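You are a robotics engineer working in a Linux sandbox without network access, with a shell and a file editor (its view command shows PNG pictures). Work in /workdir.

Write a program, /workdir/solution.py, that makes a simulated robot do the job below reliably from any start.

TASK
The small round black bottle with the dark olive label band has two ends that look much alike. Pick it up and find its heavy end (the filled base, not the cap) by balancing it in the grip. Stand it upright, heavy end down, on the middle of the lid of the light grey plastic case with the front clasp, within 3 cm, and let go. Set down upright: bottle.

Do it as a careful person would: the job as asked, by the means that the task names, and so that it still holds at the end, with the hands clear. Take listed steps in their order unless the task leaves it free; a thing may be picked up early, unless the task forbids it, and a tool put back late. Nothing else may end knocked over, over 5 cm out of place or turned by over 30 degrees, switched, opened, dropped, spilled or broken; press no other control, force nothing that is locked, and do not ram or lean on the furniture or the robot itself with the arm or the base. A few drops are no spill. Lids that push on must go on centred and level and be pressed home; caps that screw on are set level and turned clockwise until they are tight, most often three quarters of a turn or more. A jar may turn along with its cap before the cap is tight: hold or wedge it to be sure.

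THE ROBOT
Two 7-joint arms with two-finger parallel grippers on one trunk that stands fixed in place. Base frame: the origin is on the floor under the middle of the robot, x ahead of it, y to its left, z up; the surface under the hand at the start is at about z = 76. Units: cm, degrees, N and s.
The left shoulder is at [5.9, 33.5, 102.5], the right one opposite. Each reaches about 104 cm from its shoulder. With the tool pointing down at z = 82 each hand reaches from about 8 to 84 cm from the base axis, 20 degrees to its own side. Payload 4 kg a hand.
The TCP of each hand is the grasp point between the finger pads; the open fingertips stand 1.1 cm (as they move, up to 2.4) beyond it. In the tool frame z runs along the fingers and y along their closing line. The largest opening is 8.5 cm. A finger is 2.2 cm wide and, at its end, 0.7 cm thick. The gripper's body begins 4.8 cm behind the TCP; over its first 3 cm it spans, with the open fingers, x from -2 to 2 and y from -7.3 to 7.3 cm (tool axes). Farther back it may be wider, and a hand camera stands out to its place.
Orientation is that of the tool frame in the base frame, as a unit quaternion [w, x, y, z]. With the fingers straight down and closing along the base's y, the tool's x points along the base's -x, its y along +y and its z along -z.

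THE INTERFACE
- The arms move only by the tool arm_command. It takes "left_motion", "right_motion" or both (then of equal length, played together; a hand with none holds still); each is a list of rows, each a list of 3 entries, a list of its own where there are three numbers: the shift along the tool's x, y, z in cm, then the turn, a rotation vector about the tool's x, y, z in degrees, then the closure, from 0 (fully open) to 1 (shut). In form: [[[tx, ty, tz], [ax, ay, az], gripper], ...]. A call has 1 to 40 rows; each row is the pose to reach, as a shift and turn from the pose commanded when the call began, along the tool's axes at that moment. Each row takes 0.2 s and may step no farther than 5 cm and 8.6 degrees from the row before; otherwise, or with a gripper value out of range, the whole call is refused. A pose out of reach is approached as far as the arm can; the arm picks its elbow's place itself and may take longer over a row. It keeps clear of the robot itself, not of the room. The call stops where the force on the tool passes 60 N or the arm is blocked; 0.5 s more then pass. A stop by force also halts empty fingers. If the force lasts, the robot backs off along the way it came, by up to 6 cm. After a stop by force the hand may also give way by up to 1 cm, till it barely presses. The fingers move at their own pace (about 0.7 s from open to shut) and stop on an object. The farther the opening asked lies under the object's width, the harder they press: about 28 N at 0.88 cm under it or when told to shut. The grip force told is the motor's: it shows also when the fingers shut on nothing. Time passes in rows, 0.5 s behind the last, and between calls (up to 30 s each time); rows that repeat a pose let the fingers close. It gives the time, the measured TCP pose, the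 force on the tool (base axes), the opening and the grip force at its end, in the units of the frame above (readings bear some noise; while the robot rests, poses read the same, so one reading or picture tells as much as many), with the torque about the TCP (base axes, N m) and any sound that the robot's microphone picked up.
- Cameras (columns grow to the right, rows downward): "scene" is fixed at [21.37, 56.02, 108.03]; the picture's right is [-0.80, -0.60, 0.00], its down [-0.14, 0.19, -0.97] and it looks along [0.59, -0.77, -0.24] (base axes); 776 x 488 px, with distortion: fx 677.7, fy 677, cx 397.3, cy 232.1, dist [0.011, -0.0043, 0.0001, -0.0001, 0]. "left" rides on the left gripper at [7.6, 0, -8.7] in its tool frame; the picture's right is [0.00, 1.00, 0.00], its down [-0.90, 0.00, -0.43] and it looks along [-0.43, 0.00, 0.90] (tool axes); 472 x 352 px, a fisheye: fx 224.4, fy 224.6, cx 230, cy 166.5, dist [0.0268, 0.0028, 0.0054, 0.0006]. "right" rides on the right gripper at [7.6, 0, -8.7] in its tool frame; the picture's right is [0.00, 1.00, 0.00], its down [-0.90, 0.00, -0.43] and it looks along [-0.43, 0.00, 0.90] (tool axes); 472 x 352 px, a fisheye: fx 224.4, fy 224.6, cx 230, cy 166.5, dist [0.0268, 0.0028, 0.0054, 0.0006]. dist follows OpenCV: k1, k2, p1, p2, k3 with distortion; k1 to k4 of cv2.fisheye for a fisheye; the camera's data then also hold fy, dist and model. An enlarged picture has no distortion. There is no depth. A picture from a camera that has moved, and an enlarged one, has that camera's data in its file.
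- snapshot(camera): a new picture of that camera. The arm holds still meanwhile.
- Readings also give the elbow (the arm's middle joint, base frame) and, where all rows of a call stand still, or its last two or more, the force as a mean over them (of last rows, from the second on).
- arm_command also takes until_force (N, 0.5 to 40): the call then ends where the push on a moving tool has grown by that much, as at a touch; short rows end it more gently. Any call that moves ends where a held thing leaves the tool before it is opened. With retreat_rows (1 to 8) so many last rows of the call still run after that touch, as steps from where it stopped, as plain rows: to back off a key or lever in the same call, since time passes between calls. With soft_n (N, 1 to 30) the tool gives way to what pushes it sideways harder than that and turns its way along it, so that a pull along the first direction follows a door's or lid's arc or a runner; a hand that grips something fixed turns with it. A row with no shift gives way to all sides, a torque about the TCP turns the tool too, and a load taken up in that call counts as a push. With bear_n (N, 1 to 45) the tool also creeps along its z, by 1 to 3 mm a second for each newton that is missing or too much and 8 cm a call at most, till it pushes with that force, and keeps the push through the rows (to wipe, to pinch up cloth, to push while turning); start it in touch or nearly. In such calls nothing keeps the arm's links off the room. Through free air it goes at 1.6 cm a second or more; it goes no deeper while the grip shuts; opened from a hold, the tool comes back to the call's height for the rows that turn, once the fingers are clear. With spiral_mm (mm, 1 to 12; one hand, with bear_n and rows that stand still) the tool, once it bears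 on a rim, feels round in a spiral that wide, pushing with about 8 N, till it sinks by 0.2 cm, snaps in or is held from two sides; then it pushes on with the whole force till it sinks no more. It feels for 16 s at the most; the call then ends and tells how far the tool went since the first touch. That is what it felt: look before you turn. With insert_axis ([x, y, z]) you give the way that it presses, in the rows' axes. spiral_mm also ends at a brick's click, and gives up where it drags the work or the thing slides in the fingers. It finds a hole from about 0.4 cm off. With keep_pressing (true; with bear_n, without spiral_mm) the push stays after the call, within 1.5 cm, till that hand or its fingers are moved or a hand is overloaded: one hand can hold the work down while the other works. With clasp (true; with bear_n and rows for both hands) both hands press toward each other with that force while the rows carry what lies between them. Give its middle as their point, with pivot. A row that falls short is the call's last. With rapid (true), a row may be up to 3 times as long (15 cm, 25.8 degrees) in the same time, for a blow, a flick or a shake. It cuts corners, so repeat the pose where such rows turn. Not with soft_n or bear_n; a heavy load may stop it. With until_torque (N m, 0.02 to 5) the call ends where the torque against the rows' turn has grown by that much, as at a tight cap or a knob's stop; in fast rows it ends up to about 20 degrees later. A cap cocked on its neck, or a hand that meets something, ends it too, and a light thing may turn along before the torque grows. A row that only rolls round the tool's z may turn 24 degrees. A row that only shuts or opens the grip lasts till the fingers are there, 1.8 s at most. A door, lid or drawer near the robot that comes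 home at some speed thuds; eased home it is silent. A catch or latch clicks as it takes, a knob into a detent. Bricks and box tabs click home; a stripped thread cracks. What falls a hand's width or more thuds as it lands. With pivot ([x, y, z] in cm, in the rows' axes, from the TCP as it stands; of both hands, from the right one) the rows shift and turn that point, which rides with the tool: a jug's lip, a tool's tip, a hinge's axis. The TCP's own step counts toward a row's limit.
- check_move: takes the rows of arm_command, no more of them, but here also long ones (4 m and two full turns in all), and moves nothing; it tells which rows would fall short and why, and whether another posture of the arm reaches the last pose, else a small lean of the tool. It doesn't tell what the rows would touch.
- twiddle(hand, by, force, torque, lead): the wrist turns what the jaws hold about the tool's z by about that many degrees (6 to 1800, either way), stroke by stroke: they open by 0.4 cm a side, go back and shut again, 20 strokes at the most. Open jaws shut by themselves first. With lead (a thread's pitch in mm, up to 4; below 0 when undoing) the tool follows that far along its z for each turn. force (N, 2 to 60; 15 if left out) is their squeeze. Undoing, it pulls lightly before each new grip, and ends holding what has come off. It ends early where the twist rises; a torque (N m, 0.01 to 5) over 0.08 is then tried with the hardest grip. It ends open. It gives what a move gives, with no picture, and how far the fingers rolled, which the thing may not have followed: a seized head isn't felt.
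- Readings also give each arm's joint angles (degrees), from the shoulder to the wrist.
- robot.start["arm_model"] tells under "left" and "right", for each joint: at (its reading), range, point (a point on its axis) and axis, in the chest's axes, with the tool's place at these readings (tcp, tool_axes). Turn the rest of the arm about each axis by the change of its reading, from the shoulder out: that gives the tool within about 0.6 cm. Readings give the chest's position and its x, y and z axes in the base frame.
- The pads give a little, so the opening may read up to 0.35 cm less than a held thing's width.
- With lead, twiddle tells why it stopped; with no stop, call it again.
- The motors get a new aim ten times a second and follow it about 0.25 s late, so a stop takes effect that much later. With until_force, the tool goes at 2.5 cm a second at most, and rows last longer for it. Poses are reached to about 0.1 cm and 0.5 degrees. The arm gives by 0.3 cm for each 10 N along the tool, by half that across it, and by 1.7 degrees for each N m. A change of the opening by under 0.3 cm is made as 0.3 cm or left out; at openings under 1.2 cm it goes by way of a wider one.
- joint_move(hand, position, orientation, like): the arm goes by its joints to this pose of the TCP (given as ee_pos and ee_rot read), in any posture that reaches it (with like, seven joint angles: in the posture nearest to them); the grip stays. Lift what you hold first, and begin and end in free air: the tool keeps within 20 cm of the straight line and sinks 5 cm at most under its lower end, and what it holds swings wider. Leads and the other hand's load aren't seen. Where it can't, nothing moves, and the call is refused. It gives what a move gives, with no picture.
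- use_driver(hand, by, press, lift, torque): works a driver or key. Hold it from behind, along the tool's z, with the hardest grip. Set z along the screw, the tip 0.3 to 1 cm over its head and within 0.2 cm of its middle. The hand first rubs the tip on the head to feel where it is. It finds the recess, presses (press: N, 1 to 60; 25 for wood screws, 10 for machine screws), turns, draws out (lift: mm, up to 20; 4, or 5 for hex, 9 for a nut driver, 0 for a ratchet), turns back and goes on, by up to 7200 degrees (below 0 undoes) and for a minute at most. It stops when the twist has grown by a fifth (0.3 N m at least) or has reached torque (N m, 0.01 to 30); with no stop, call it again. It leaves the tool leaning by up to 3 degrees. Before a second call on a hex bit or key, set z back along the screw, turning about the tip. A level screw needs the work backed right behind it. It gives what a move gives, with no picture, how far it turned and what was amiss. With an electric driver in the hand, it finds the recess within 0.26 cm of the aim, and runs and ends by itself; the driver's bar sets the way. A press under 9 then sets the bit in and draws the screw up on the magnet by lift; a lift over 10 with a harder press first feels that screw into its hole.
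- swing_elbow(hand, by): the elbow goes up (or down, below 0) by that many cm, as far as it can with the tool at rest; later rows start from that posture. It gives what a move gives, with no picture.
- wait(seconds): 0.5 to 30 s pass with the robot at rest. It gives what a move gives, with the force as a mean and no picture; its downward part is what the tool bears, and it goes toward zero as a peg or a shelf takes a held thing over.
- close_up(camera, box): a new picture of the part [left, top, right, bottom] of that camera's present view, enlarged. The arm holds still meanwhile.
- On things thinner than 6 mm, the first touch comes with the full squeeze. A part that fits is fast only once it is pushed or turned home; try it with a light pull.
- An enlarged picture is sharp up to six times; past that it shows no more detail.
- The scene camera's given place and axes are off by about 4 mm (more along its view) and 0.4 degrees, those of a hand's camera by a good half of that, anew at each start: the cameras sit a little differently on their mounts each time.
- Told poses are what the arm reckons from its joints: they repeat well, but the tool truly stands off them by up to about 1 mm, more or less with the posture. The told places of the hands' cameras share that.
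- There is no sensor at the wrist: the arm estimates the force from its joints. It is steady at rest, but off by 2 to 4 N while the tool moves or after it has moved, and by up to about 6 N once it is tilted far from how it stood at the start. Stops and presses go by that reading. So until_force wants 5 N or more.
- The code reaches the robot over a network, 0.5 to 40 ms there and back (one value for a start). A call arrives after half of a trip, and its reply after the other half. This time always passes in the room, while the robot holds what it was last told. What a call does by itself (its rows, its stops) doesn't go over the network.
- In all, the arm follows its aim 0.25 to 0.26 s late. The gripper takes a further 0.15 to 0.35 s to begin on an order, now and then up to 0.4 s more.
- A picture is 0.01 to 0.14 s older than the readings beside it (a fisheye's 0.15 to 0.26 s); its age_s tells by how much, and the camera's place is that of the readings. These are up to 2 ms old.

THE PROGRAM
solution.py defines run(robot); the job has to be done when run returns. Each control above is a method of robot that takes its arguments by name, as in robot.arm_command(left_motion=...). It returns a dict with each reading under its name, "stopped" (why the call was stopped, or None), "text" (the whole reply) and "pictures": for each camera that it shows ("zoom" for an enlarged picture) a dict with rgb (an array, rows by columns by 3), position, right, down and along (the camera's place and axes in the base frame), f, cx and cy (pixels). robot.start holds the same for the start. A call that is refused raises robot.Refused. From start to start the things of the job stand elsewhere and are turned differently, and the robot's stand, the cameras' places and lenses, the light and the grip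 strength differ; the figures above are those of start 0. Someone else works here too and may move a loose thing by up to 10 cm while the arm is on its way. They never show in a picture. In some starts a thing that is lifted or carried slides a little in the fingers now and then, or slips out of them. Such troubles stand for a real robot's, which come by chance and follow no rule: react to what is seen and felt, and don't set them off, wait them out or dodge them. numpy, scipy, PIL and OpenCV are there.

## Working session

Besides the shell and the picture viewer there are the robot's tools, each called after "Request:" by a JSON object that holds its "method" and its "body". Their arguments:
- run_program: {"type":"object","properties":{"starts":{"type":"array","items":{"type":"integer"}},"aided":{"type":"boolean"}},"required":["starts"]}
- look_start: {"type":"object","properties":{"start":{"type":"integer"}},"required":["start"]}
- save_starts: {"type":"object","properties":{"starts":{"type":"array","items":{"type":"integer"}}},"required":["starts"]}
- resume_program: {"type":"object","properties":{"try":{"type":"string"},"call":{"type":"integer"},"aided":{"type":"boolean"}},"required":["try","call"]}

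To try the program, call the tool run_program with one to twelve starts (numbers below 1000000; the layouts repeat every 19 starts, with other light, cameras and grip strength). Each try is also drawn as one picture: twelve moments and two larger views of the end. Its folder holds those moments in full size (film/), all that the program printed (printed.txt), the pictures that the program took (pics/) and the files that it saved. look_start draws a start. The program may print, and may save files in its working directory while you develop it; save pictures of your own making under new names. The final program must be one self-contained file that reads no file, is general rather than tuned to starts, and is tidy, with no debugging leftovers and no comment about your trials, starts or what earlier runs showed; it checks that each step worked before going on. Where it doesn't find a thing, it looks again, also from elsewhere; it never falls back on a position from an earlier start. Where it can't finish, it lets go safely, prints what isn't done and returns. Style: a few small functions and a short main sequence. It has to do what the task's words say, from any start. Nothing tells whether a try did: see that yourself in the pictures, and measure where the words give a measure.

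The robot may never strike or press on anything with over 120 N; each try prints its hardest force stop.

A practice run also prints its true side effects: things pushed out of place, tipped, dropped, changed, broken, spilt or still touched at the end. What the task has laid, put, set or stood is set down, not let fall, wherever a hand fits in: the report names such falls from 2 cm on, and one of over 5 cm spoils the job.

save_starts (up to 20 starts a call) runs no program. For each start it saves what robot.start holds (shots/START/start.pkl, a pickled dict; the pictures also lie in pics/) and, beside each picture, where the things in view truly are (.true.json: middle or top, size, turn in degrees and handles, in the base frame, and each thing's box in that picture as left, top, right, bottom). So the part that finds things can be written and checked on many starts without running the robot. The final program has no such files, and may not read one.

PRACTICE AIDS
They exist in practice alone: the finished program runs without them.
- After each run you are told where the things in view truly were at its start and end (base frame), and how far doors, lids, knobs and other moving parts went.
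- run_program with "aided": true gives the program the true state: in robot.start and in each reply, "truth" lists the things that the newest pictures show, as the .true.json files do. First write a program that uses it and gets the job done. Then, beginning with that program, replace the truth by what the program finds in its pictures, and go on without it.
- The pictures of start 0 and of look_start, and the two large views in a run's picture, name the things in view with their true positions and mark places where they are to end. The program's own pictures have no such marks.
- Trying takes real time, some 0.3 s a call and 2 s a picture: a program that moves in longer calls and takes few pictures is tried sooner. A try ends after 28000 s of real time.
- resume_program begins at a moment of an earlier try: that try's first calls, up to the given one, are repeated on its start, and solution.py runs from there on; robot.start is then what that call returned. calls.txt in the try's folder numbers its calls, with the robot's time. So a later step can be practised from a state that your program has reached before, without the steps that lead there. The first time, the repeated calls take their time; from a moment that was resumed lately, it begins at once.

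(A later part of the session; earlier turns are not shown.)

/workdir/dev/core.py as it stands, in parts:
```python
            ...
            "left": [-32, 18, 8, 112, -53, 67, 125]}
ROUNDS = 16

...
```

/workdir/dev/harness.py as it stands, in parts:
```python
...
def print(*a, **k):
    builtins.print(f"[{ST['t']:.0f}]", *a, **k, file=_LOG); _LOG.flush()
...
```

Request:
{"method": "run_program", "body": {"starts": [55,48,45,36], "aided": true}}

```text
start 55: the program ran to its end; ended at 171 s after 185 calls; force stops 0; side effects: none; picture: runs/033_start55/film.png
truly, at the start (base frame, cm): flux bottle middle [73.1, -6.6, 77.6], turned -93.0 degrees; socket set case middle [73.7, 15.5, 78.0], turned -85.0 degrees; flux bottle cap middle [71.5, -6.5, 77.7], turned -93.0 degrees; desk display middle [82.0, -7.0, 81.0], turned -91.0 degrees
truly, at the end (base frame, cm): flux bottle middle [74.0, 15.0, 82.0], turned 6.0 degrees; socket set case middle [73.7, 15.5, 78.0], turned -85.0 degrees; flux bottle cap middle [74.0, 15.0, 83.6], turned 6.0 degrees; desk display middle [82.0, -7.0, 81.0], turned -91.0 degrees
truly, parts that move: wire stripper handle turns from 0 (shut) to 18 (open) degrees: 0 at the start, 0 to 0 on the way, 0 at the end; near clamp screw turns from 720 (shut) to 0 (open) degrees: 0 at the start, 0 to 0 on the way, 0 at the end; clamp strap slides from 2 (shut) to 0 (open) mm: 0.1 at the start, 0.1 to 0.1 on the way, 0.1 at the end; white dimmer knob turns from 0 (shut) to 300 (open) degrees: 0 at the start, 0 to 0 on the way, 0 at the end; second plate screw turns from 1080 (shut) to 0 (open) degrees: 1080 at the start, 1080 to 1080 on the way, 1080 at the end; first plate screw turns from 1080 (shut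) to 0 (open) degrees: 1080 at the start, 1080 to 1080 on the way, 1080 at the end; far clamp screw turns from 720 (shut) to 0 (open) degrees: 0 at the start, 0 to 0 on the way, 0 at the end

start 48: the program ran to its end; ended at 126 s after 140 calls; force stops 0; side effects: none; picture: runs/033_start48/film.png
truly, at the start (base frame, cm): flux bottle middle [68.1, -11.6, 77.6], turned -93.0 degrees; socket set case middle [69.0, 8.4, 78.0], turned 141.0 degrees; flux bottle cap middle [66.5, -11.5, 77.7], turned -93.0 degrees; desk display middle [77.0, -12.0, 81.0], turned -91.0 degrees
truly, at the end (base frame, cm): flux bottle middle [68.6, 7.6, 82.0], turned 136.0 degrees; socket set case middle [69.0, 8.4, 78.0], turned 141.0 degrees; flux bottle cap middle [68.6, 7.6, 83.6], turned 136.0 degrees; desk display middle [77.0, -12.0, 81.0], turned -91.0 degrees; black patch cable middle [83.3, 49.1, 76.3]
truly, parts that move: white dimmer knob turns from 0 (shut) to 300 (open) degrees: 0 at the start, 0 to 0 on the way, 0 at the end; wire stripper handle turns from 0 (shut) to 18 (open) degrees: 0 at the start, 0 to 0 on the way, 0 at the end; clamp strap slides from 2 (shut) to 0 (open) mm: 0.1 at the start, 0.1 to 0.1 on the way, 0.1 at the end; near clamp screw turns from 720 (shut) to 0 (open) degrees: 0 at the start, 0 to 0 on the way, 0 at the end; second plate screw turns from 1080 (shut) to 0 (open) degrees: 1080 at the start, 1080 to 1080 on the way, 1080 at the end; spinner wheel turns from 0 (shut) to 360 (open) degrees: -0 at the start, -0 to -0 on the way, -0 at the end; first plate screw turns from 1080 (shut) to 0 (open) degrees: 1080 at the start, 1080 to 1080 on the way, 1080 at the end; far clamp screw turns from 720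 (shut) to 0 (open) degrees: 0 at the start, 0 to 0 on the way, 0 at the end

start 45: the program ran to its end; ended at 271 s after 322 calls; force stops 0; side effects: none; picture: runs/033_start45/film.png
truly, at the start (base frame, cm): flux bottle middle [63.1, -11.6, 77.6], turned -93.0 degrees; socket set case middle [66.0, 11.0, 78.0], turned 103.0 degrees; flux bottle cap middle [61.5, -11.5, 77.7], turned -93.0 degrees; desk display middle [72.0, -12.0, 81.0], turned -91.0 degrees; loyalty card middle [82.4, 26.4, 76.0], turned -101.0 degrees; white dimmer knob middle [89.2, 17.6, 81.4], turned to 0.0 degrees (shut 0.0, open 300.0)
truly, at the end (base frame, cm): flux bottle middle [66.4, 10.7, 82.0], turned 5.0 degrees; socket set case middle [66.0, 11.0, 78.0], turned 103.0 degrees; flux bottle cap middle [66.4, 10.7, 83.6], turned 5.0 degrees; desk display middle [72.0, -12.0, 81.0], turned -91.0 degrees; black patch cable middle [78.3, 49.1, 76.3]; extension cord middle [82.0, -20.3, 76.4]; extension cord middle [86.0, -6.7, 76.6]; screw bag middle [84.5, 8.9, 76.5], its own corners [[79.8, 7.5, 76.5], [85.9, 4.2, 76.4], [89.0, 10.1, 76.5], [83.1, 13.3, 76.6]], 100% lying open; mounting screw middle [84.3, 9.7, 76.3], turned 6.0 degrees; mounting screw middle [84.7, 8.7, 76.3], turned 13.0 degrees; loyalty card middle [82.4, 26.4, 76.0], turned -101.0 degrees; long screwdriver middle [92.4, 3.0, 77.1], turned 67.0 degrees
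truly, parts that move: white dimmer knob turns from 0 (shut) to 300 (open) degrees: 0 at the start, 0 to 0 on the way, 0 at the end; near clamp screw turns from 720 (shut) to 0 (open) degrees: 0 at the start, 0 to 0 on the way, 0 at the end; clamp strap slides from 2 (shut) to 0 (open) mm: 0.1 at the start, 0.1 to 0.1 on the way, 0.1 at the end; wire stripper handle turns from 0 (shut) to 18 (open) degrees: 0 at the start, 0 to 0 on the way, 0 at the end; spinner wheel turns from 0 (shut) to 360 (open) degrees: -0 at the start, -0 to -0 on the way, -0 at the end; far clamp screw turns from 720 (shut) to 0 (open) degrees: 0 at the start, 0 to 0 on the way, 0 at the end

start 36: the program ran to its end; ended at 154 s after 155 calls; force stops 0; side effects: none; picture: runs/033_start36/film.png
truly, at the start (base frame, cm): flux bottle middle [73.1, -6.6, 77.6], turned -93.0 degrees; socket set case middle [73.7, 15.5, 78.0], turned -85.0 degrees; flux bottle cap middle [71.5, -6.5, 77.7], turned -93.0 degrees; desk display middle [82.0, -7.0, 81.0], turned -91.0 degrees
truly, at the end (base frame, cm): flux bottle middle [73.7, 14.9, 82.0], turned 149.0 degrees; socket set case middle [73.7, 15.5, 78.0], turned -85.0 degrees; flux bottle cap middle [73.7, 14.9, 83.6], turned 149.0 degrees; desk display middle [82.0, -7.0, 81.0], turned -91.0 degrees
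truly, parts that move: near clamp screw turns from 720 (shut) to 0 (open) degrees: 0 at the start, 0 to 0 on the way, 0 at the end; clamp strap slides from 2 (shut) to 0 (open) mm: 0.1 at the start, 0.1 to 0.1 on the way, 0.1 at the end; wire stripper handle turns from 0 (shut) to 18 (open) degrees: 0 at the start, 0 to 0 on the way, 0 at the end; first plate screw turns from 1080 (shut) to 0 (open) degrees: 1080 at the start, 1080 to 1080 on the way, 1080 at the end; white dimmer knob turns from 0 (shut) to 300 (open) degrees: 0 at the start, 0 to 0 on the way, 0 at the end; far clamp screw turns from 720 (shut) to 0 (open) degrees: 0 at the start, 0 to 0 on the way, 0 at the end; second plate screw turns from 1080 (shut) to 0 (open) degrees: 1080 at the start, 1080 to 1080 on the way, 1080 at the end
```

```bash
cd /workdir; for d in runs/033_*; do echo "== $d"; grep -E "Starting|Done|Not done|SURVEY|check|REFUSED|Trace|stopped|>> lay" $d/log.txt | grep -v -E "changed by as much|Starting over: a move" | sed -E 's/SURVEY \[([0-9.]+) .* ([0-9]+) truth/S \1 \2/' | cut -c1-110 | tr -s ' '; done
```

```text
== runs/033_start36
[25] S 0.37 5 [72.9 -6.58 77.64 -3. -1. ] err 0.05 1
[36] Starting over: the bottle is no longer where it was.
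[43] S 0.37 5 [72.9 -6.58 77.64 -3. -1. ] err 0.09 1
[98] S 0.56 5 [ 76.3 11.5 82.2 -125. -90. ] err 0.08 0
[149] S 0.52 5 [ 73.7 14.9 82.2 -121. -90. ] err 0.03 0
[149] Done: the bottle stands on its heavy end in the middle of the lid.
== runs/033_start45
[23] S 0.46 5 [ 62.9 -11.58 77.64 -3. -1. ] err 0.16 1
[33] Starting over: the bottle is no longer where it was.
[39] S 0.46 5 [ 62.9 -11.58 77.64 -3. -1. ] err 0.16 1
[61] stopped: ): the held thing left the tool; the commanded [56.0, -11.48, 83.62]
[77] S 0.5 10 [ 53.7 -12.95 77.7 -5. 0. ] err 0.14 1
[97] Starting over: the bottle is not in the fingers.
[108] S 0.54 5 [ 57.32 -13.76 77.7 18. 0. ] err 0.16 1
[131] stopped: ): the held thing left the tool; the commanded [56.09, -14.16, 80.71]
[142] S 0.47 5 [ 61.58 -14.92 77.69 77. -1. ] err 0.17 1
[166] Starting over: the bottle is not in the fingers.
[185] S 0.41 10 [ 57.9 -14.01 77.7 34. 0. ] err 0.15 1
[206] stopped: ): the held thing left the tool; the commanded [56.13, -14.05, 81.62]
[216] S 0.35 5 [ 56.81 -13.54 77.69 59. -1. ] err 0.55 3
[266] S 0.45 5 [ 66.4 10.7 82.2 95. -90. ] err 0.18 0
[266] Done: the bottle stands on its heavy end in the middle of the lid.
== runs/033_start48
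[23] S 0.43 5 [ 67.9 -11.58 77.64 -3. -1. ] err 0.08 1
[33] Starting over: the bottle is no longer where it was.
[40] S 0.44 5 [ 67.9 -11.58 77.64 -3. -1. ] err 0.10 2
[61] Starting over: the bottle is not in the fingers.
[70] S 0.43 5 [ 68.4 -11.57 77.7 -7. 0. ] err 0.13 1
[122] S 0.48 5 [ 68.6 7.6 82.2 -134. -90. ] err 0.12 0
[122] Done: the bottle stands on its heavy end in the middle of the lid.
== runs/033_start55
[24] S 0.37 5 [72.9 -6.58 77.64 -3. -1. ] err 0.16 1
[34] Starting over: the bottle is no longer where it was.
[41] S 0.37 5 [72.9 -6.58 77.64 -3. -1. ] err 0.17 1
[69] stopped: ): the held thing left the tool; the commanded [65.38, -11.39, 80.86]
[82] S 0.48 5 [ 70.09 -13.21 77.7 55. 0. ] err 0.16 1
[106] Starting over: the bottle is not in the fingers.
[117] S 0.5 5 [ 67.72 -11.82 77.69 39. -1. ] err 0.17 1
[167] S 0.54 5 [ 74. 15. 82.2 96. -90. ] err 0.25 0
[167] Done: the bottle stands on its heavy end in the middle of the lid.
```

```bash
cd /workdir/dev; sed -i 's/^ROUNDS = 16/ROUNDS = 30/' core.py; cp core.py ../solution.py; sed -n 1,40p core.py; sed -n '/^def judge/,$p' core.py; wc -l core.py
```

```text
"""Find the heavy end of the small black bottle by balancing it in the grip, then stand it on the grey case.

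Lengths are in cm, angles in degrees, forces in N. An attitude of the hand is (heading, lean, roll): lean 0
points the fingers down, roll 180 puts the camera on top. A pose of the bottle is (x, y, z, azimuth, elevation)
of its middle and axis; the rings on its side tell the axis from its reverse. A pose of the case is (x, y, z, yaw).
"""
import cv2
import numpy as np
from numpy.linalg import norm
from scipy.spatial.transform import Rotation
from scipy.special import expit

UP = np.array([0.0, 0.0, 1.0])
TABLE, LID = 76.0, 80.0
CASE_HALF = np.array([6.2, 4.7])
RADIUS, HALF_LENGTH = 1.67, 2.2
RINGS = np.array([-2.18, -0.6, 1.05, 2.15])     # the bottle's ends and the label's edges, along its axis

SHOULDER = np.array([5.9, -33.5])
SEAT = np.array([0.0, 0.0, 1.45])               # the bottle's middle in a firm grip (tool frame)
CORNER = np.array([-1.1, 0.0, 2.3])             # the pads' lowest corner in a light pinch (tool frame)
FOOTPRINT = np.array([[1.3, 4], [1.3, -4], [-2, 4], [-2, -4],           # the fingers, ahead of and beside the bottle
                      [-5, 7], [-5, -7], [-8, 0], [-12, 2], [-12, -2]])  # the gripper's body and camera
OPEN, HALF_OPEN, AJAR, SHUT = 0.0, 0.25, 0.55, 1.0
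LEAN = 45
PINCH_LIFT = 1.2
BEARING = 0.9                                   # the part of a squeeze that only bears the bottle's weight
ROLL_HEIGHT, CARRY_HEIGHT = TABLE + 3.7, LID + HALF_LENGTH + 0.9        # of the bottle's middle
CLEAR_HEIGHT = LID + 11
WORK_AREA = (70, 8), 22                         # its middle, and how far it spans to each side
LOOKOUTS = [(49, -4, 95), (40, -12, 97), (52, 12, 95), (52, -26, 95)]
LOOKING = (0, LEAN, 180)
LEFT_REST, WATCHING = (48, 38, 100), (-55, LEAN, -180)
POSTURES = {"right": [5, 48, -70, 117, 97, 80, -120],                   # joint angles well clear of their limits
            "left": [-32, 18, 8, 112, -53, 67, 125]}
ROUNDS = 30


class Trouble(Exception):
    """A step did not work out."""
def judge(pinches):
    """The heavy end (1 along the bottle's axis, -1 against it, 0 not yet sure) and the squeeze needed per cm.

    A pinched bottle tips where its centre of mass is too far from the pinch for the squeeze. Both the centre's
    place and the pads' friction are unknown, so all pairs of them are weighed against what each pinch did.
    """
    offsets = np.linspace(0.2, 0.6, 9)
    centre, need = grid(np.r_[-offsets, offsets], np.geomspace(0.9, 2.5, 20)).T
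    belief = np.ones(len(centre))
    for lever, squeeze, tipped in pinches:
        tips = expit((abs(lever - centre) - (squeeze - BEARING) / need) / 0.18)
        belief *= 0.03 + 0.94 * (tips if tipped else 1 - tips)
    lead = np.average(np.sign(centre), weights=belief)
    return int(np.sign(lead)) * (abs(lead) > 0.9995), np.average(need, weights=belief)


def pinch_lightly(hand, bottle, side, need, habit):
    """Pinch with the pads' corners, so far to one side of the middle that an even bottle would be about to tip.

    Return the squeeze, or None if no light one was had. The habit keeps the closure and lever for the next time.
    """
    attitude = facing(bottle, hand.attitude[0])
    for _ in range(8):
        pivot = bottle[:3] + side * habit["lever"] * direction(bottle[3]) - 0.4 * UP
        place = pivot - turn_of(attitude).apply(CORNER)
        if norm(place - hand.place) > 0.02:
            hand.move(place, attitude, step=0.5, until_force=12)
        hand.fingers(habit["closure"])
        squeeze = hand.squeeze()
        if 1.2 < squeeze < 4.8:
            lever, habit["lever"] = habit["lever"], np.clip((squeeze - BEARING) / need, 0.6, 1.8)
            if abs(lever - habit["lever"]) < 0.22:
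                return squeeze
        else:
            habit["closure"] += 0.005 if squeeze <= 1.2 else -0.005
        hand.fingers(AJAR)
    return None


def lift_and_watch(hand, bottle, lever):
    """Lift the pinched bottle a little and put it back. Return how far its axis swung up and the pinch slid."""
    rest = hand.place
    hand.move(rest + PINCH_LIFT * UP, step=0.15)
    swing, slide, yaw = grid(np.arange(-30, 31, 1.5), np.arange(0, PINCH_LIFT + 0.05, 0.1), np.linspace(-5, 5, 5)).T
    pivots = bottle[:3] + lever * direction(bottle[3]) + np.outer(PINCH_LIFT - slide, UP)
    poses = np.c_[pivots - lever * direction(bottle[3] + yaw, swing), bottle[3] + yaw, swing]
    best = hand.look_at(bottle[:3] + PINCH_LIFT * UP).contrast(bottle_outline, poses, 0.08).argmax()
    hand.move(rest, step=0.25)
    return swing[best], slide[best]


def balance(hand, bottle, heading, pinches):
    """Hang the bottle from light pinches on either side of its middle in turn, and note what each one did."""
    habits = {side: {"closure": 0.62, "lever": 1.2} for side in (-1, 1)}
    bottle = hover(hand, bottle, heading)
    for side in (-1, 1) * 6:
        heavy, need = judge(pinches)
        if heavy:
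            break
        bottle = look_again(hand, bottle)
        squeeze = pinch_lightly(hand, bottle, side, need, habits[side])
        if squeeze:
            bottle = look_again(hand, bottle)
            lever = (hand.place + hand.turn.apply(CORNER) - bottle[:3]) @ direction(bottle[3])
            swing, slide = lift_and_watch(hand, bottle, lever)
            tipped = side * swing > 4
            if tipped or slide < 0.6:
                pinches.append((lever, squeeze, tipped))
                print(f"Pinched {lever:+.1f} cm from the middle with {squeeze:.1f} N: swung by {swing:+.0f} degrees.")
        hand.fingers(0.5)
    hand.fingers(HALF_OPEN)
    hand.move(hand.place + 4 * UP)


# ---------------------------------------------------------------- the job

def run(robot):
    hand, watcher = Hand(robot, "right"), Hand(robot, "left")
    watcher.travel(LEFT_REST, WATCHING)
    hand.travel(LOOKOUTS[0], LOOKING)
    calibrate(hand)
    pinches, failures, spot = [], [], None
    for _ in range(ROUNDS):
        bottle = heading = None
        try:
            watcher.glide(LEFT_REST, WATCHING)
            bottle, case, view = survey(hand)
            spot = free_spot(spot, bottle, case)
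            heavy, _ = judge(pinches)
            upright = heavy * bottle[4] < -45
            if upright and norm(bottle[:2] - case[:2]) < 2:
                print("Done: the bottle stands on its heavy end in the middle of the lid.")
                return
            heading = choose_heading(bottle, view, heavy, failures)
            if far_end(bottle, heading) and not heavy:
                balance(hand, bottle, heading, pinches)
            elif upright or far_end(bottle, heading) * heavy > 0:
                stand_on_lid(hand, watcher, bottle, heading, heavy, spot, case)
            else:
                lay_out(hand, bottle, heading, heavy, spot)
        except (Trouble, robot.Refused) as trouble:
            print(f"Starting over: {trouble}.")
            if heading is not None:
                failures.append((bottle[:3], heading))
            set_down(hand)
    undone = "the bottle" if judge(pinches)[0] else "the heavy end is not found, and the bottle"
    print(f"Not done: {undone} is not seen to stand upright in the middle of the lid.")
579 core.py
```

Request:
{"method": "run_program", "body": {"starts": [56,57,58,59,60,61,62,63,64,65]}}

```text
start 56: the program ran to its end; ended at 211 s after 248 calls; force stops 0; side effects: none; picture: runs/034_start56/film.png
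truly, at the start (base frame, cm): flux bottle middle [73.1, -11.6, 77.6], turned -93.0 degrees; socket set case middle [75.6, 11.3, 78.0], turned 19.0 degrees; flux bottle cap middle [71.5, -11.5, 77.7], turned -93.0 degrees; desk display middle [82.0, -12.0, 81.0], turned -91.0 degrees
truly, at the end (base frame, cm): flux bottle middle [75.6, 10.8, 82.0], turned 136.0 degrees; socket set case middle [75.6, 11.3, 78.0], turned 19.0 degrees; flux bottle cap middle [75.6, 10.8, 83.6], turned 136.0 degrees; desk display middle [82.0, -12.0, 81.0], turned -91.0 degrees
truly, parts that move: wire stripper handle turns from 0 (shut) to 18 (open) degrees: 0 at the start, 0 to 0 on the way, 0 at the end; spinner wheel turns from 0 (shut) to 360 (open) degrees: -0 at the start, -0 to -0 on the way, -0 at the end; clamp strap slides from 2 (shut) to 0 (open) mm: 0.1 at the start, 0.1 to 0.1 on the way, 0.1 at the end; near clamp screw turns from 720 (shut) to 0 (open) degrees: 0 at the start, 0 to 0 on the way, 0 at the end; white dimmer knob turns from 0 (shut) to 300 (open) degrees: 0 at the start, 0 to 0 on the way, 0 at the end; far clamp screw turns from 720 (shut) to 0 (open) degrees: 0 at the start, 0 to 0 on the way, 0 at the end
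Pinched -0.6 cm from the middle with 1.9 N: swung by -28 degrees.
Pinched +0.8 cm from the middle with 2.2 N: swung by +0 degrees.
Pinched -0.6 cm from the middle with 1.6 N: swung by -27 degrees.
Pinched -0.6 cm from the middle with 2.1 N: swung by -10 degrees.
Pinched +0.8 cm from the middle with 1.4 N: swung by -3 degrees.
Done: the bottle stands on its heavy end in the middle of the lid.

start 57: the program ran to its end; ended at 371 s after 415 calls; force stops 0; side effects: none; picture: runs/034_start57/film.png
truly, at the start (base frame, cm): flux bottle middle [68.1, -6.6, 77.6], turned -93.0 degrees; socket set case middle [72.8, 14.0, 78.0], turned -79.0 degrees; flux bottle cap middle [66.5, -6.5, 77.7], turned -93.0 degrees; desk display middle [77.0, -7.0, 81.0], turned -91.0 degrees; loyalty card middle [87.4, 31.4, 76.0], turned -101.0 degrees; black patch cable middle [83.3, 54.1, 76.3]; second plate screw middle [93.6, 26.7, 80.6], turned to 1080.0 degrees (shut 1080.0, open 0.0); plastic vial middle [91.3, 40.8, 76.4], turned -86.0 degrees; white dimmer knob middle [94.2, 22.6, 81.4], turned to 0.0 degrees (shut 0.0, open 300.0); mounting screw middle [89.3, 14.7, 76.3], turned 6.0 degrees; white dimmer middle [94.2, 22.6, 79.3], turned -82.0 degrees; extension cord middle [87.0, -15.3, 76.4]; screw bag middle [89.5, 13.9, 76.5], its own corners [[84.8, 12.5, 76.5], [90.9, 9.2, 76.4], [94.0, 15.1, 76.5], [88.1, 18.3, 76.6]], 100% lying open; mounting screw middle [89.7, 13.7, 76.3], turned 13.0 degrees; white metal box middle [94.3, 21.8, 78.0], turned -82.0 degrees; mounting screw middle [90.2, 12.8, 76.2], turned 18.0 degrees
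truly, at the end (base frame, cm): flux bottle middle [72.4, 13.8, 82.0], turned 111.0 degrees; socket set case middle [72.8, 14.0, 78.0], turned -79.0 degrees; flux bottle cap middle [72.4, 13.8, 83.6], turned 111.0 degrees; desk display middle [77.0, -7.0, 81.0], turned -91.0 degrees; extension cord middle [87.0, -15.3, 76.4]
truly, parts that move: second plate screw turns from 1080 (shut) to 0 (open) degrees: 1080 at the start, 1080 to 1080 on the way, 1080 at the end; white dimmer knob turns from 0 (shut) to 300 (open) degrees: 0 at the start, 0 to 0 on the way, 0 at the end; wire stripper handle turns from 0 (shut) to 18 (open) degrees: 0 at the start, 0 to 0 on the way, 0 at the end; spinner wheel turns from 0 (shut) to 360 (open) degrees: -0 at the start, -0 to -0 on the way, -0 at the end; clamp strap slides from 2 (shut) to 0 (open) mm: 0.1 at the start, 0.1 to 0.1 on the way, 0.1 at the end; near clamp screw turns from 720 (shut) to 0 (open) degrees: 0 at the start, 0 to 0 on the way, 0 at the end; far clamp screw turns from 720 (shut) to 0 (open) degrees: 0 at the start, 0 to 0 on the way, 0 at the end
Pinched -0.7 cm from the middle with 1.9 N: swung by -12 degrees.
Pinched +0.5 cm from the middle with 1.9 N: swung by -2 degrees.
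Pinched -0.6 cm from the middle with 1.7 N: swung by -10 degrees.
Pinched +0.6 cm from the middle with 1.7 N: swung by -2 degrees.
Pinched -0.6 cm from the middle with 2.0 N: swung by -15 degrees.
Pinched +0.6 cm from the middle with 1.8 N: swung by -3 degrees.
Starting over: a move ended early (stopped in row 7 (right hand): the held thing left the tool; the commanded pose is now the measured one).
Done: the bottle stands on its heavy end in the middle of the lid.

start 58: the program ran to its end; ended at 431 s after 526 calls; force stops 0; side effects: none; picture: runs/034_start58/film.png
truly, at the start (base frame, cm): flux bottle middle [63.1, -11.6, 77.6], turned -93.0 degrees; socket set case middle [66.3, 8.6, 78.0], turned -106.0 degrees; flux bottle cap middle [61.5, -11.5, 77.7], turned -93.0 degrees; desk display middle [72.0, -12.0, 81.0], turned -91.0 degrees; loyalty card middle [82.4, 26.4, 76.0], turned -101.0 degrees; extension cord middle [82.0, -20.3, 76.4]; white dimmer knob middle [89.2, 17.6, 81.4], turned to 0.0 degrees (shut 0.0, open 300.0); mounting screw middle [84.3, 9.7, 76.3], turned 6.0 degrees; screw bag middle [84.5, 8.9, 76.5], its own corners [[79.8, 7.5, 76.5], [85.9, 4.2, 76.4], [89.0, 10.1, 76.5], [83.1, 13.3, 76.6]], 100% lying open
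truly, at the end (base frame, cm): flux bottle middle [66.2, 8.1, 82.0], turned 137.0 degrees; socket set case middle [66.3, 8.6, 78.0], turned -106.0 degrees; flux bottle cap middle [66.2, 8.1, 83.6], turned 137.0 degrees; desk display middle [72.0, -12.0, 81.0], turned -91.0 degrees; black patch cable middle [78.3, 49.1, 76.3]; extension cord middle [82.0, -20.3, 76.4]; extension cord middle [86.0, -6.7, 76.6]; screw bag middle [84.5, 8.9, 76.5], its own corners [[79.8, 7.5, 76.5], [85.9, 4.2, 76.4], [89.0, 10.1, 76.5], [83.1, 13.3, 76.6]], 100% lying open; mounting screw middle [84.3, 9.7, 76.3], turned 6.0 degrees; mounting screw middle [84.7, 8.7, 76.3], turned 13.0 degrees; mounting screw middle [85.2, 7.8, 76.2], turned 18.0 degrees; loyalty card middle [82.4, 26.4, 76.0], turned -101.0 degrees; long screwdriver middle [92.4, 3.0, 77.1], turned 67.0 degrees
truly, parts that move: white dimmer knob turns from 0 (shut) to 300 (open) degrees: 0 at the start, 0 to 0 on the way, 0 at the end; wire stripper handle turns from 0 (shut) to 18 (open) degrees: 0 at the start, 0 to 0 on the way, 0 at the end; first plate screw turns from 1080 (shut) to 0 (open) degrees: 1080 at the start, 1080 to 1080 on the way, 1080 at the end; clamp strap slides from 2 (shut) to 0 (open) mm: 0.1 at the start, 0.1 to 0.1 on the way, 0.1 at the end; near clamp screw turns from 720 (shut) to 0 (open) degrees: 0 at the start, 0 to 0 on the way, 0 at the end; far clamp screw turns from 720 (shut) to 0 (open) degrees: 0 at the start, 0 to 0 on the way, 0 at the end
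Pinched -1.3 cm from the middle with 2.7 N: swung by -20 degrees.
Pinched +1.3 cm from the middle with 3.4 N: swung by -3 degrees.
Pinched +1.4 cm from the middle with 3.2 N: swung by -3 degrees.
Pinched -1.5 cm from the middle with 2.9 N: swung by -20 degrees.
Pinched +1.8 cm from the middle with 3.6 N: swung by +20 degrees.
Pinched -0.6 cm from the middle with 2.5 N: swung by -2 degrees.
Pinched +1.3 cm from the middle with 3.5 N: swung by +0 degrees.
Pinched -0.8 cm from the middle with 2.0 N: swung by -30 degrees.
Pinched +1.4 cm from the middle with 3.3 N: swung by -2 degrees.
Pinched -0.6 cm from the middle with 1.9 N: swung by -27 degrees.
Pinched +1.3 cm from the middle with 3.4 N: swung by -2 degrees.
Pinched -1.3 cm from the middle with 2.9 N: swung by -10 degrees.
Done: the bottle stands on its heavy end in the middle of the lid.

start 59: the program ran to its end; ended at 496 s after 620 calls; force stops 0; side effects: none; picture: runs/034_start59/film.png
truly, at the start (base frame, cm): flux bottle middle [68.1, -16.6, 77.6], turned -93.0 degrees; socket set case middle [70.2, 6.2, 78.0], turned -69.0 degrees; flux bottle cap middle [66.5, -16.5, 77.7], turned -93.0 degrees; loyalty card middle [87.4, 21.4, 76.0], turned -101.0 degrees; black patch cable middle [83.3, 44.1, 76.3]; desk display middle [77.0, -17.0, 81.0], turned -91.0 degrees; plastic vial middle [91.3, 30.8, 76.4], turned -86.0 degrees; narrow screw tin lid middle [96.7, 26.6, 83.4], turned -90.0 degrees; white dimmer knob middle [94.2, 12.6, 81.4], turned to 0.0 degrees (shut 0.0, open 300.0); narrow screw tin middle [96.7, 26.6, 81.8], turned -90.0 degrees; wide screw tin lid middle [96.0, 26.5, 79.6], turned -90.0 degrees; white dimmer middle [94.2, 12.6, 79.3], turned -82.0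 degrees; mounting screw middle [89.3, 4.7, 76.3], turned 6.0 degrees; wide screw tin middle [96.0, 26.5, 77.9], turned -90.0 degrees; screw bag middle [89.5, 3.9, 76.5], its own corners [[84.8, 2.5, 76.5], [90.9, -0.8, 76.4], [94.0, 5.1, 76.5], [88.1, 8.3, 76.6]], 100% lying open; white metal box middle [94.3, 11.8, 78.0], turned -82.0 degrees
truly, at the end (base frame, cm): flux bottle middle [69.7, 6.1, 82.0], turned 135.0 degrees; socket set case middle [70.2, 6.2, 78.0], turned -69.0 degrees; flux bottle cap middle [69.7, 6.1, 83.6], turned 135.0 degrees; desk display middle [77.0, -17.0, 81.0], turned -91.0 degrees; black patch cable middle [83.3, 44.1, 76.3]
truly, parts that move: white dimmer knob turns from 0 (shut) to 300 (open) degrees: 0 at the start, 0 to 0 on the way, 0 at the end; near clamp screw turns from 720 (shut) to 0 (open) degrees: 0 at the start, 0 to 0 on the way, 0 at the end; wire stripper handle turns from 0 (shut) to 18 (open) degrees: 0 at the start, 0 to 0 on the way, 0 at the end; clamp strap slides from 2 (shut) to 0 (open) mm: 0.1 at the start, 0.1 to 0.1 on the way, 0.1 at the end; far clamp screw turns from 720 (shut) to 0 (open) degrees: 0 at the start, 0 to 0 on the way, 0 at the end
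Pinched -1.2 cm from the middle with 2.5 N: swung by -9 degrees.
Pinched +1.5 cm from the middle with 3.8 N: swung by +0 degrees.
Pinched -1.0 cm from the middle with 2.6 N: swung by -16 degrees.
Pinched +1.7 cm from the middle with 4.3 N: swung by -2 degrees.
Pinched -1.0 cm from the middle with 2.5 N: swung by -10 degrees.
Pinched +1.7 cm from the middle with 4.0 N: swung by -2 degrees.
Pinched -1.0 cm from the middle with 2.2 N: swung by -2 degrees.
Pinched +1.8 cm from the middle with 4.3 N: swung by +0 degrees.
Pinched +1.8 cm from the middle with 4.6 N: swung by -2 degrees.
Pinched -1.3 cm from the middle with 2.5 N: swung by -2 degrees.
Pinched +1.8 cm from the middle with 3.8 N: swung by -3 degrees.
Pinched -1.2 cm from the middle with 2.5 N: swung by -6 degrees.
Pinched +1.7 cm from the middle with 3.8 N: swung by +0 degrees.
Pinched -1.1 cm from the middle with 2.2 N: swung by -9 degrees.
Pinched +1.8 cm from the middle with 3.8 N: swung by -3 degrees.
Pinched -1.0 cm from the middle with 2.2 N: swung by -8 degrees.
Pinched +1.8 cm from the middle with 4.2 N: swung by -2 degrees.
Pinched -1.1 cm from the middle with 2.5 N: swung by -12 degrees.
Done: the bottle stands on its heavy end in the middle of the lid.

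start 60: the program ran to its end; ended at 596 s after 749 calls; force stops 0; side effects: none; picture: runs/034_start60/film.png
truly, at the start (base frame, cm): flux bottle middle [63.1, -6.6, 77.6], turned -93.0 degrees; socket set case middle [67.4, 14.6, 78.0], turned -63.0 degrees; flux bottle cap middle [61.5, -6.5, 77.7], turned -93.0 degrees; desk display middle [72.0, -7.0, 81.0], turned -91.0 degrees; loyalty card middle [82.4, 31.4, 76.0], turned -101.0 degrees
truly, at the end (base frame, cm): flux bottle middle [67.6, 14.3, 82.0], turned 141.0 degrees; socket set case middle [67.4, 14.6, 78.0], turned -63.0 degrees; flux bottle cap middle [67.6, 14.3, 83.6], turned 141.0 degrees; desk display middle [72.0, -7.0, 81.0], turned -91.0 degrees; extension cord middle [82.0, -15.3, 76.4]; extension cord middle [86.0, -1.7, 76.6]; black patch cable middle [78.3, 54.1, 76.3]; loyalty card middle [82.4, 31.4, 76.0], turned -101.0 degrees; screw bag middle [84.5, 13.9, 76.5], its own corners [[79.8, 12.5, 76.5], [85.9, 9.2, 76.4], [89.0, 15.1, 76.5], [83.1, 18.3, 76.6]], 100% lying open; mounting screw middle [84.7, 13.7, 76.3], turned 13.0 degrees; mounting screw middle [84.3, 14.7, 76.3], turned 6.0 degrees; mounting screw middle [85.2, 12.8, 76.2], turned 18.0 degrees
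truly, parts that move: near clamp screw turns from 720 (shut) to 0 (open) degrees: 0 at the start, 0 to 0 on the way, 0 at the end; wire stripper handle turns from 0 (shut) to 18 (open) degrees: 0 at the start, 0 to 0 on the way, 0 at the end; clamp strap slides from 2 (shut) to 0 (open) mm: 0.1 at the start, 0.1 to 0.1 on the way, 0.1 at the end; white dimmer knob turns from 0 (shut) to 300 (open) degrees: 0 at the start, 0 to 0 on the way, 0 at the end; far clamp screw turns from 720 (shut) to 0 (open) degrees: 0 at the start, 0 to 0 on the way, 0 at the end
Pinched -1.0 cm from the middle with 2.7 N: swung by -2 degrees.
Pinched +1.1 cm from the middle with 2.7 N: swung by +8 degrees.
Pinched -1.0 cm from the middle with 2.9 N: swung by -2 degrees.
Pinched +1.1 cm from the middle with 2.8 N: swung by +4 degrees.
Pinched -1.1 cm from the middle with 2.8 N: swung by -6 degrees.
Pinched +1.0 cm from the middle with 3.1 N: swung by +2 degrees.
Pinched -1.1 cm from the middle with 2.8 N: swung by -6 degrees.
Pinched +0.6 cm from the middle with 2.4 N: swung by -2 degrees.
Pinched -0.9 cm from the middle with 2.8 N: swung by +0 degrees.
Pinched +0.7 cm from the middle with 1.8 N: swung by +4 degrees.
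Pinched -1.1 cm from the middle with 2.9 N: swung by +0 degrees.
Pinched +0.5 cm from the middle with 1.6 N: swung by +2 degrees.
Pinched -0.6 cm from the middle with 1.5 N: swung by -24 degrees.
Pinched +0.9 cm from the middle with 2.7 N: swung by -2 degrees.
Pinched -0.6 cm from the middle with 1.8 N: swung by -30 degrees.
Pinched +1.3 cm from the middle with 3.1 N: swung by +0 degrees.
Pinched -0.6 cm from the middle with 2.0 N: swung by -30 degrees.
Pinched +1.2 cm from the middle with 2.9 N: swung by -3 degrees.
Pinched -0.7 cm from the middle with 1.7 N: swung by -28 degrees.
Pinched +1.3 cm from the middle with 2.9 N: swung by -2 degrees.
Pinched -0.6 cm from the middle with 1.5 N: swung by -30 degrees.
Pinched +1.1 cm from the middle with 2.8 N: swung by -4 degrees.
Pinched -0.6 cm from the middle with 2.1 N: swung by -28 degrees.
Done: the bottle stands on its heavy end in the middle of the lid.

start 61: the program ran to its end; ended at 266 s after 325 calls; force stops 0; side effects: none; picture: runs/034_start61/film.png
truly, at the start (base frame, cm): flux bottle middle [68.1, -16.6, 77.6], turned -93.0 degrees; socket set case middle [71.4, 3.9, 78.0], turned -176.0 degrees; flux bottle cap middle [66.5, -16.5, 77.7], turned -93.0 degrees; desk display middle [77.0, -17.0, 81.0], turned -91.0 degrees
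truly, at the end (base frame, cm): flux bottle middle [71.3, 3.7, 82.0], turned 132.0 degrees; socket set case middle [71.4, 3.9, 78.0], turned -176.0 degrees; flux bottle cap middle [71.3, 3.7, 83.6], turned 132.0 degrees; desk display middle [77.0, -17.0, 81.0], turned -91.0 degrees; black patch cable middle [83.3, 44.1, 76.3]
truly, parts that move: near clamp screw turns from 720 (shut) to 0 (open) degrees: 0 at the start, 0 to 0 on the way, 0 at the end; wire stripper handle turns from 0 (shut) to 18 (open) degrees: 0 at the start, 0 to 0 on the way, 0 at the end; clamp strap slides from 2 (shut) to 0 (open) mm: 0.1 at the start, 0.1 to 0.1 on the way, 0.1 at the end; white dimmer knob turns from 0 (shut) to 300 (open) degrees: 0 at the start, 0 to 0 on the way, 0 at the end; first plate screw turns from 1080 (shut) to 0 (open) degrees: 1080 at the start, 1080 to 1080 on the way, 1080 at the end; far clamp screw turns from 720 (shut) to 0 (open) degrees: 0 at the start, 0 to 0 on the way, 0 at the end
Pinched -1.2 cm from the middle with 2.9 N: swung by -21 degrees.
Pinched +1.0 cm from the middle with 2.9 N: swung by -4 degrees.
Pinched -1.0 cm from the middle with 3.0 N: swung by -6 degrees.
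Pinched +1.1 cm from the middle with 2.9 N: swung by +0 degrees.
Pinched -0.8 cm from the middle with 2.7 N: swung by -2 degrees.
Pinched +1.2 cm from the middle with 3.2 N: swung by +0 degrees.
Pinched -1.0 cm from the middle with 2.4 N: swung by -10 degrees.
Pinched +1.4 cm from the middle with 3.5 N: swung by +3 degrees.
Pinched -0.9 cm from the middle with 2.1 N: swung by -16 degrees.
Done: the bottle stands on its heavy end in the middle of the lid.

start 62: the program ran to its end; ended at 227 s after 273 calls; force stops 0; side effects: none; picture: runs/034_start62/film.png
truly, at the start (base frame, cm): flux bottle middle [73.1, -6.6, 77.6], turned -93.0 degrees; socket set case middle [73.2, 13.7, 78.0], turned -151.0 degrees; flux bottle cap middle [71.5, -6.5, 77.7], turned -93.0 degrees; desk display middle [82.0, -7.0, 81.0], turned -91.0 degrees
truly, at the end (base frame, cm): flux bottle middle [72.9, 13.7, 82.0], turned 139.0 degrees; socket set case middle [73.2, 13.7, 78.0], turned -151.0 degrees; flux bottle cap middle [72.9, 13.7, 83.6], turned 139.0 degrees; desk display middle [82.0, -7.0, 81.0], turned -91.0 degrees
truly, parts that move: near clamp screw turns from 720 (shut) to 0 (open) degrees: 0 at the start, 0 to 0 on the way, 0 at the end; wire stripper handle turns from 0 (shut) to 18 (open) degrees: 0 at the start, 0 to 0 on the way, 0 at the end; clamp strap slides from 2 (shut) to 0 (open) mm: 0.1 at the start, 0.1 to 0.1 on the way, 0.1 at the end; first plate screw turns from 1080 (shut) to 0 (open) degrees: 1080 at the start, 1080 to 1080 on the way, 1080 at the end; white dimmer knob turns from 0 (shut) to 300 (open) degrees: 0 at the start, 0 to 0 on the way, 0 at the end; far clamp screw turns from 720 (shut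) to 0 (open) degrees: 0 at the start, 0 to 0 on the way, 0 at the end
Pinched -0.6 cm from the middle with 2.1 N: swung by -14 degrees.
Pinched +1.0 cm from the middle with 2.5 N: swung by +2 degrees.
Pinched -0.7 cm from the middle with 1.7 N: swung by -26 degrees.
Pinched +1.0 cm from the middle with 2.7 N: swung by -2 degrees.
Pinched -0.6 cm from the middle with 1.9 N: swung by -28 degrees.
Pinched +1.1 cm from the middle with 2.9 N: swung by -3 degrees.
Pinched -0.6 cm from the middle with 1.5 N: swung by -30 degrees.
Done: the bottle stands on its heavy end in the middle of the lid.

start 63: the program ran to its end; ended at 638 s after 749 calls; force stops 0; side effects: none; picture: runs/034_start63/film.png
truly, at the start (base frame, cm): flux bottle middle [68.1, -16.6, 77.6], turned -93.0 degrees; socket set case middle [68.1, 4.6, 78.0], turned 128.0 degrees; flux bottle cap middle [66.5, -16.5, 77.7], turned -93.0 degrees; desk display middle [77.0, -17.0, 81.0], turned -91.0 degrees
truly, at the end (base frame, cm): flux bottle middle [68.3, 4.3, 82.0], turned 109.0 degrees; socket set case middle [68.1, 4.6, 78.0], turned 128.0 degrees; flux bottle cap middle [68.3, 4.3, 83.6], turned 109.0 degrees; desk display middle [77.0, -17.0, 81.0], turned -91.0 degrees; black patch cable middle [83.3, 44.1, 76.3]
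truly, parts that move: wire stripper handle turns from 0 (shut) to 18 (open) degrees: 0 at the start, 0 to 0 on the way, 0 at the end; spinner wheel turns from 0 (shut) to 360 (open) degrees: -0 at the start, -0 to -0 on the way, -0 at the end; clamp strap slides from 2 (shut) to 0 (open) mm: 0.1 at the start, 0.1 to 0.1 on the way, 0.1 at the end; near clamp screw turns from 720 (shut) to 0 (open) degrees: 0 at the start, 0 to 0 on the way, 0 at the end; white dimmer knob turns from 0 (shut) to 300 (open) degrees: 0 at the start, 0 to 0 on the way, 0 at the end; far clamp screw turns from 720 (shut) to 0 (open) degrees: 0 at the start, 0 to 0 on the way, 0 at the end
Pinched -0.7 cm from the middle with 2.4 N: swung by -10 degrees.
Pinched +1.7 cm from the middle with 3.9 N: swung by +0 degrees.
Pinched -1.0 cm from the middle with 2.3 N: swung by -10 degrees.
Pinched +1.5 cm from the middle with 3.7 N: swung by +2 degrees.
Pinched +1.6 cm from the middle with 3.6 N: swung by +4 degrees.
Pinched +1.7 cm from the middle with 4.2 N: swung by +0 degrees.
Pinched -1.4 cm from the middle with 3.3 N: swung by -8 degrees.
Pinched +1.6 cm from the middle with 4.5 N: swung by +2 degrees.
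Pinched -1.5 cm from the middle with 3.9 N: swung by -2 degrees.
Pinched +1.7 cm from the middle with 3.9 N: swung by -2 degrees.
Pinched -0.6 cm from the middle with 2.2 N: swung by -14 degrees.
Pinched +1.7 cm from the middle with 4.4 N: swung by -2 degrees.
Pinched -0.7 cm from the middle with 2.2 N: swung by -14 degrees.
Starting over: a move ended early (stopped in row 6 (right hand): the held thing left the tool; the commanded pose is now the measured one).
Done: the bottle stands on its heavy end in the middle of the lid.

start 64: the program ran to its end; ended at 343 s after 413 calls; force stops 0; side effects: none; picture: runs/034_start64/film.png
truly, at the start (base frame, cm): flux bottle middle [63.1, -11.6, 77.6], turned -93.0 degrees; socket set case middle [66.0, 11.0, 78.0], turned 103.0 degrees; flux bottle cap middle [61.5, -11.5, 77.7], turned -93.0 degrees; desk display middle [72.0, -12.0, 81.0], turned -91.0 degrees; loyalty card middle [82.4, 26.4, 76.0], turned -101.0 degrees; black patch cable middle [78.3, 49.1, 76.3]; plastic vial middle [86.3, 35.8, 76.4], turned -86.0 degrees; narrow screw tin lid middle [91.7, 31.6, 83.4], turned -90.0 degrees; white dimmer knob middle [89.2, 17.6, 81.4], turned to 0.0 degrees (shut 0.0, open 300.0); white dimmer middle [89.2, 17.6, 79.3], turned -82.0 degrees; narrow screw tin middle [91.7, 31.6, 81.8], turned -90.0 degrees; wide screw tin lid middle [91.0, 31.5, 79.6], turned -90.0 degrees; white metal box middle [89.3, 16.8, 78.0], turned -82.0 degrees; wide screw tin middle [91.0, 31.5, 77.9], turned -90.0 degrees; screw bag middle [84.5, 8.9, 76.5], its own corners [[79.8, 7.5, 76.5], [85.9, 4.2, 76.4], [89.0, 10.1, 76.5], [83.1, 13.3, 76.6]], 100% lying open; mounting screw middle [84.7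, 8.7, 76.3], turned 13.0 degrees
truly, at the end (base frame, cm): flux bottle middle [65.8, 10.6, 82.0], turned 173.0 degrees; socket set case middle [66.0, 11.0, 78.0], turned 103.0 degrees; flux bottle cap middle [65.8, 10.6, 83.6], turned 173.0 degrees; desk display middle [72.0, -12.0, 81.0], turned -91.0 degrees; black patch cable middle [78.3, 49.1, 76.3]; extension cord middle [82.0, -20.3, 76.4]; extension cord middle [86.0, -6.7, 76.6]; screw bag middle [84.5, 8.9, 76.5], its own corners [[79.8, 7.5, 76.5], [85.9, 4.2, 76.4], [89.0, 10.1, 76.5], [83.1, 13.3, 76.6]], 100% lying open; mounting screw middle [84.7, 8.7, 76.3], turned 13.0 degrees; mounting screw middle [85.2, 7.8, 76.2], turned 18.0 degrees; loyalty card middle [82.4, 26.4, 76.0], turned -101.0 degrees; long screwdriver middle [92.4, 3.0, 77.1], turned 67.0 degrees
truly, parts that move: white dimmer knob turns from 0 (shut) to 300 (open) degrees: 0 at the start, 0 to 0 on the way, 0 at the end; near clamp screw turns from 720 (shut) to 0 (open) degrees: 0 at the start, 0 to 0 on the way, 0 at the end; wire stripper handle turns from 0 (shut) to 18 (open) degrees: 0 at the start, 0 to 0 on the way, 0 at the end; clamp strap slides from 2 (shut) to 0 (open) mm: 0.1 at the start, 0.1 to 0.1 on the way, 0.1 at the end; spinner wheel turns from 0 (shut) to 360 (open) degrees: -0 at the start, -0 to -0 on the way, -0 at the end; far clamp screw turns from 720 (shut) to 0 (open) degrees: 0 at the start, 0 to 0 on the way, 0 at the end
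Pinched +1.4 cm from the middle with 3.3 N: swung by +0 degrees.
Pinched -1.2 cm from the middle with 2.7 N: swung by -21 degrees.
Pinched +1.5 cm from the middle with 3.4 N: swung by -3 degrees.
Pinched -1.3 cm from the middle with 3.1 N: swung by -21 degrees.
Pinched +1.3 cm from the middle with 3.2 N: swung by -2 degrees.
Pinched -1.1 cm from the middle with 2.3 N: swung by -4 degrees.
Pinched +1.4 cm from the middle with 3.1 N: swung by -3 degrees.
Pinched -0.8 cm from the middle with 1.9 N: swung by -18 degrees.
Starting over: the bottle is not in the fingers.
Done: the bottle stands on its heavy end in the middle of the lid.

start 65: the program ran to its end; ended at 292 s after 341 calls; force stops 0; side effects: none; picture: runs/034_start65/film.png
truly, at the start (base frame, cm): flux bottle middle [68.1, -11.6, 77.6], turned -93.0 degrees; socket set case middle [72.4, 11.1, 78.0], turned 61.0 degrees; flux bottle cap middle [66.5, -11.5, 77.7], turned -93.0 degrees; desk display middle [77.0, -12.0, 81.0], turned -91.0 degrees; extension cord middle [87.0, -20.3, 76.4]
truly, at the end (base frame, cm): flux bottle middle [71.8, 9.8, 82.0], turned 136.0 degrees; socket set case middle [72.4, 11.1, 78.0], turned 61.0 degrees; flux bottle cap middle [71.8, 9.8, 83.6], turned 136.0 degrees; desk display middle [77.0, -12.0, 81.0], turned -91.0 degrees; black patch cable middle [83.3, 49.1, 76.3]
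truly, parts that move: wire stripper handle turns from 0 (shut) to 18 (open) degrees: 0 at the start, 0 to 0 on the way, 0 at the end; first plate screw turns from 1080 (shut) to 0 (open) degrees: 1080 at the start, 1080 to 1080 on the way, 1080 at the end; spinner wheel turns from 0 (shut) to 360 (open) degrees: -0 at the start, -0 to -0 on the way, -0 at the end; clamp strap slides from 2 (shut) to 0 (open) mm: 0.1 at the start, 0.1 to 0.1 on the way, 0.1 at the end; near clamp screw turns from 720 (shut) to 0 (open) degrees: 0 at the start, 0 to 0 on the way, 0 at the end; white dimmer knob turns from 0 (shut) to 300 (open) degrees: 0 at the start, 0 to 0 on the way, 0 at the end; far clamp screw turns from 720 (shut) to 0 (open) degrees: 0 at the start, 0 to 0 on the way, 0 at the end
Pinched -0.8 cm from the middle with 2.3 N: swung by -20 degrees.
Pinched +1.0 cm from the middle with 2.8 N: swung by -3 degrees.
Pinched -1.2 cm from the middle with 2.8 N: swung by -8 degrees.
Pinched +0.9 cm from the middle with 2.5 N: swung by +0 degrees.
Pinched -1.1 cm from the middle with 3.0 N: swung by -8 degrees.
Pinched +1.0 cm from the middle with 3.1 N: swung by +0 degrees.
Pinched -1.0 cm from the middle with 3.0 N: swung by -12 degrees.
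Done: the bottle stands on its heavy end in the middle of the lid.
```

```bash
cd /workdir/dev; cp ../solution.py final_v1.py; cat > x11.py <<'E'
# first stand the bottle cap-down, then let the real program go on
_j, _sv2 = judge, survey
def judge(p): return _j(p) if ST.get("real") else (-1, 1.5)
def survey(hand):
    bottle, case, view = _sv2(hand)
    if bottle[4] > 45 and not ST.get("real"): ST["real"] = 1; print("REAL from here")
    return bottle, case, view
E
cat core.py harness.py x11.py > ../solution.py
```

```text
(no output)
```

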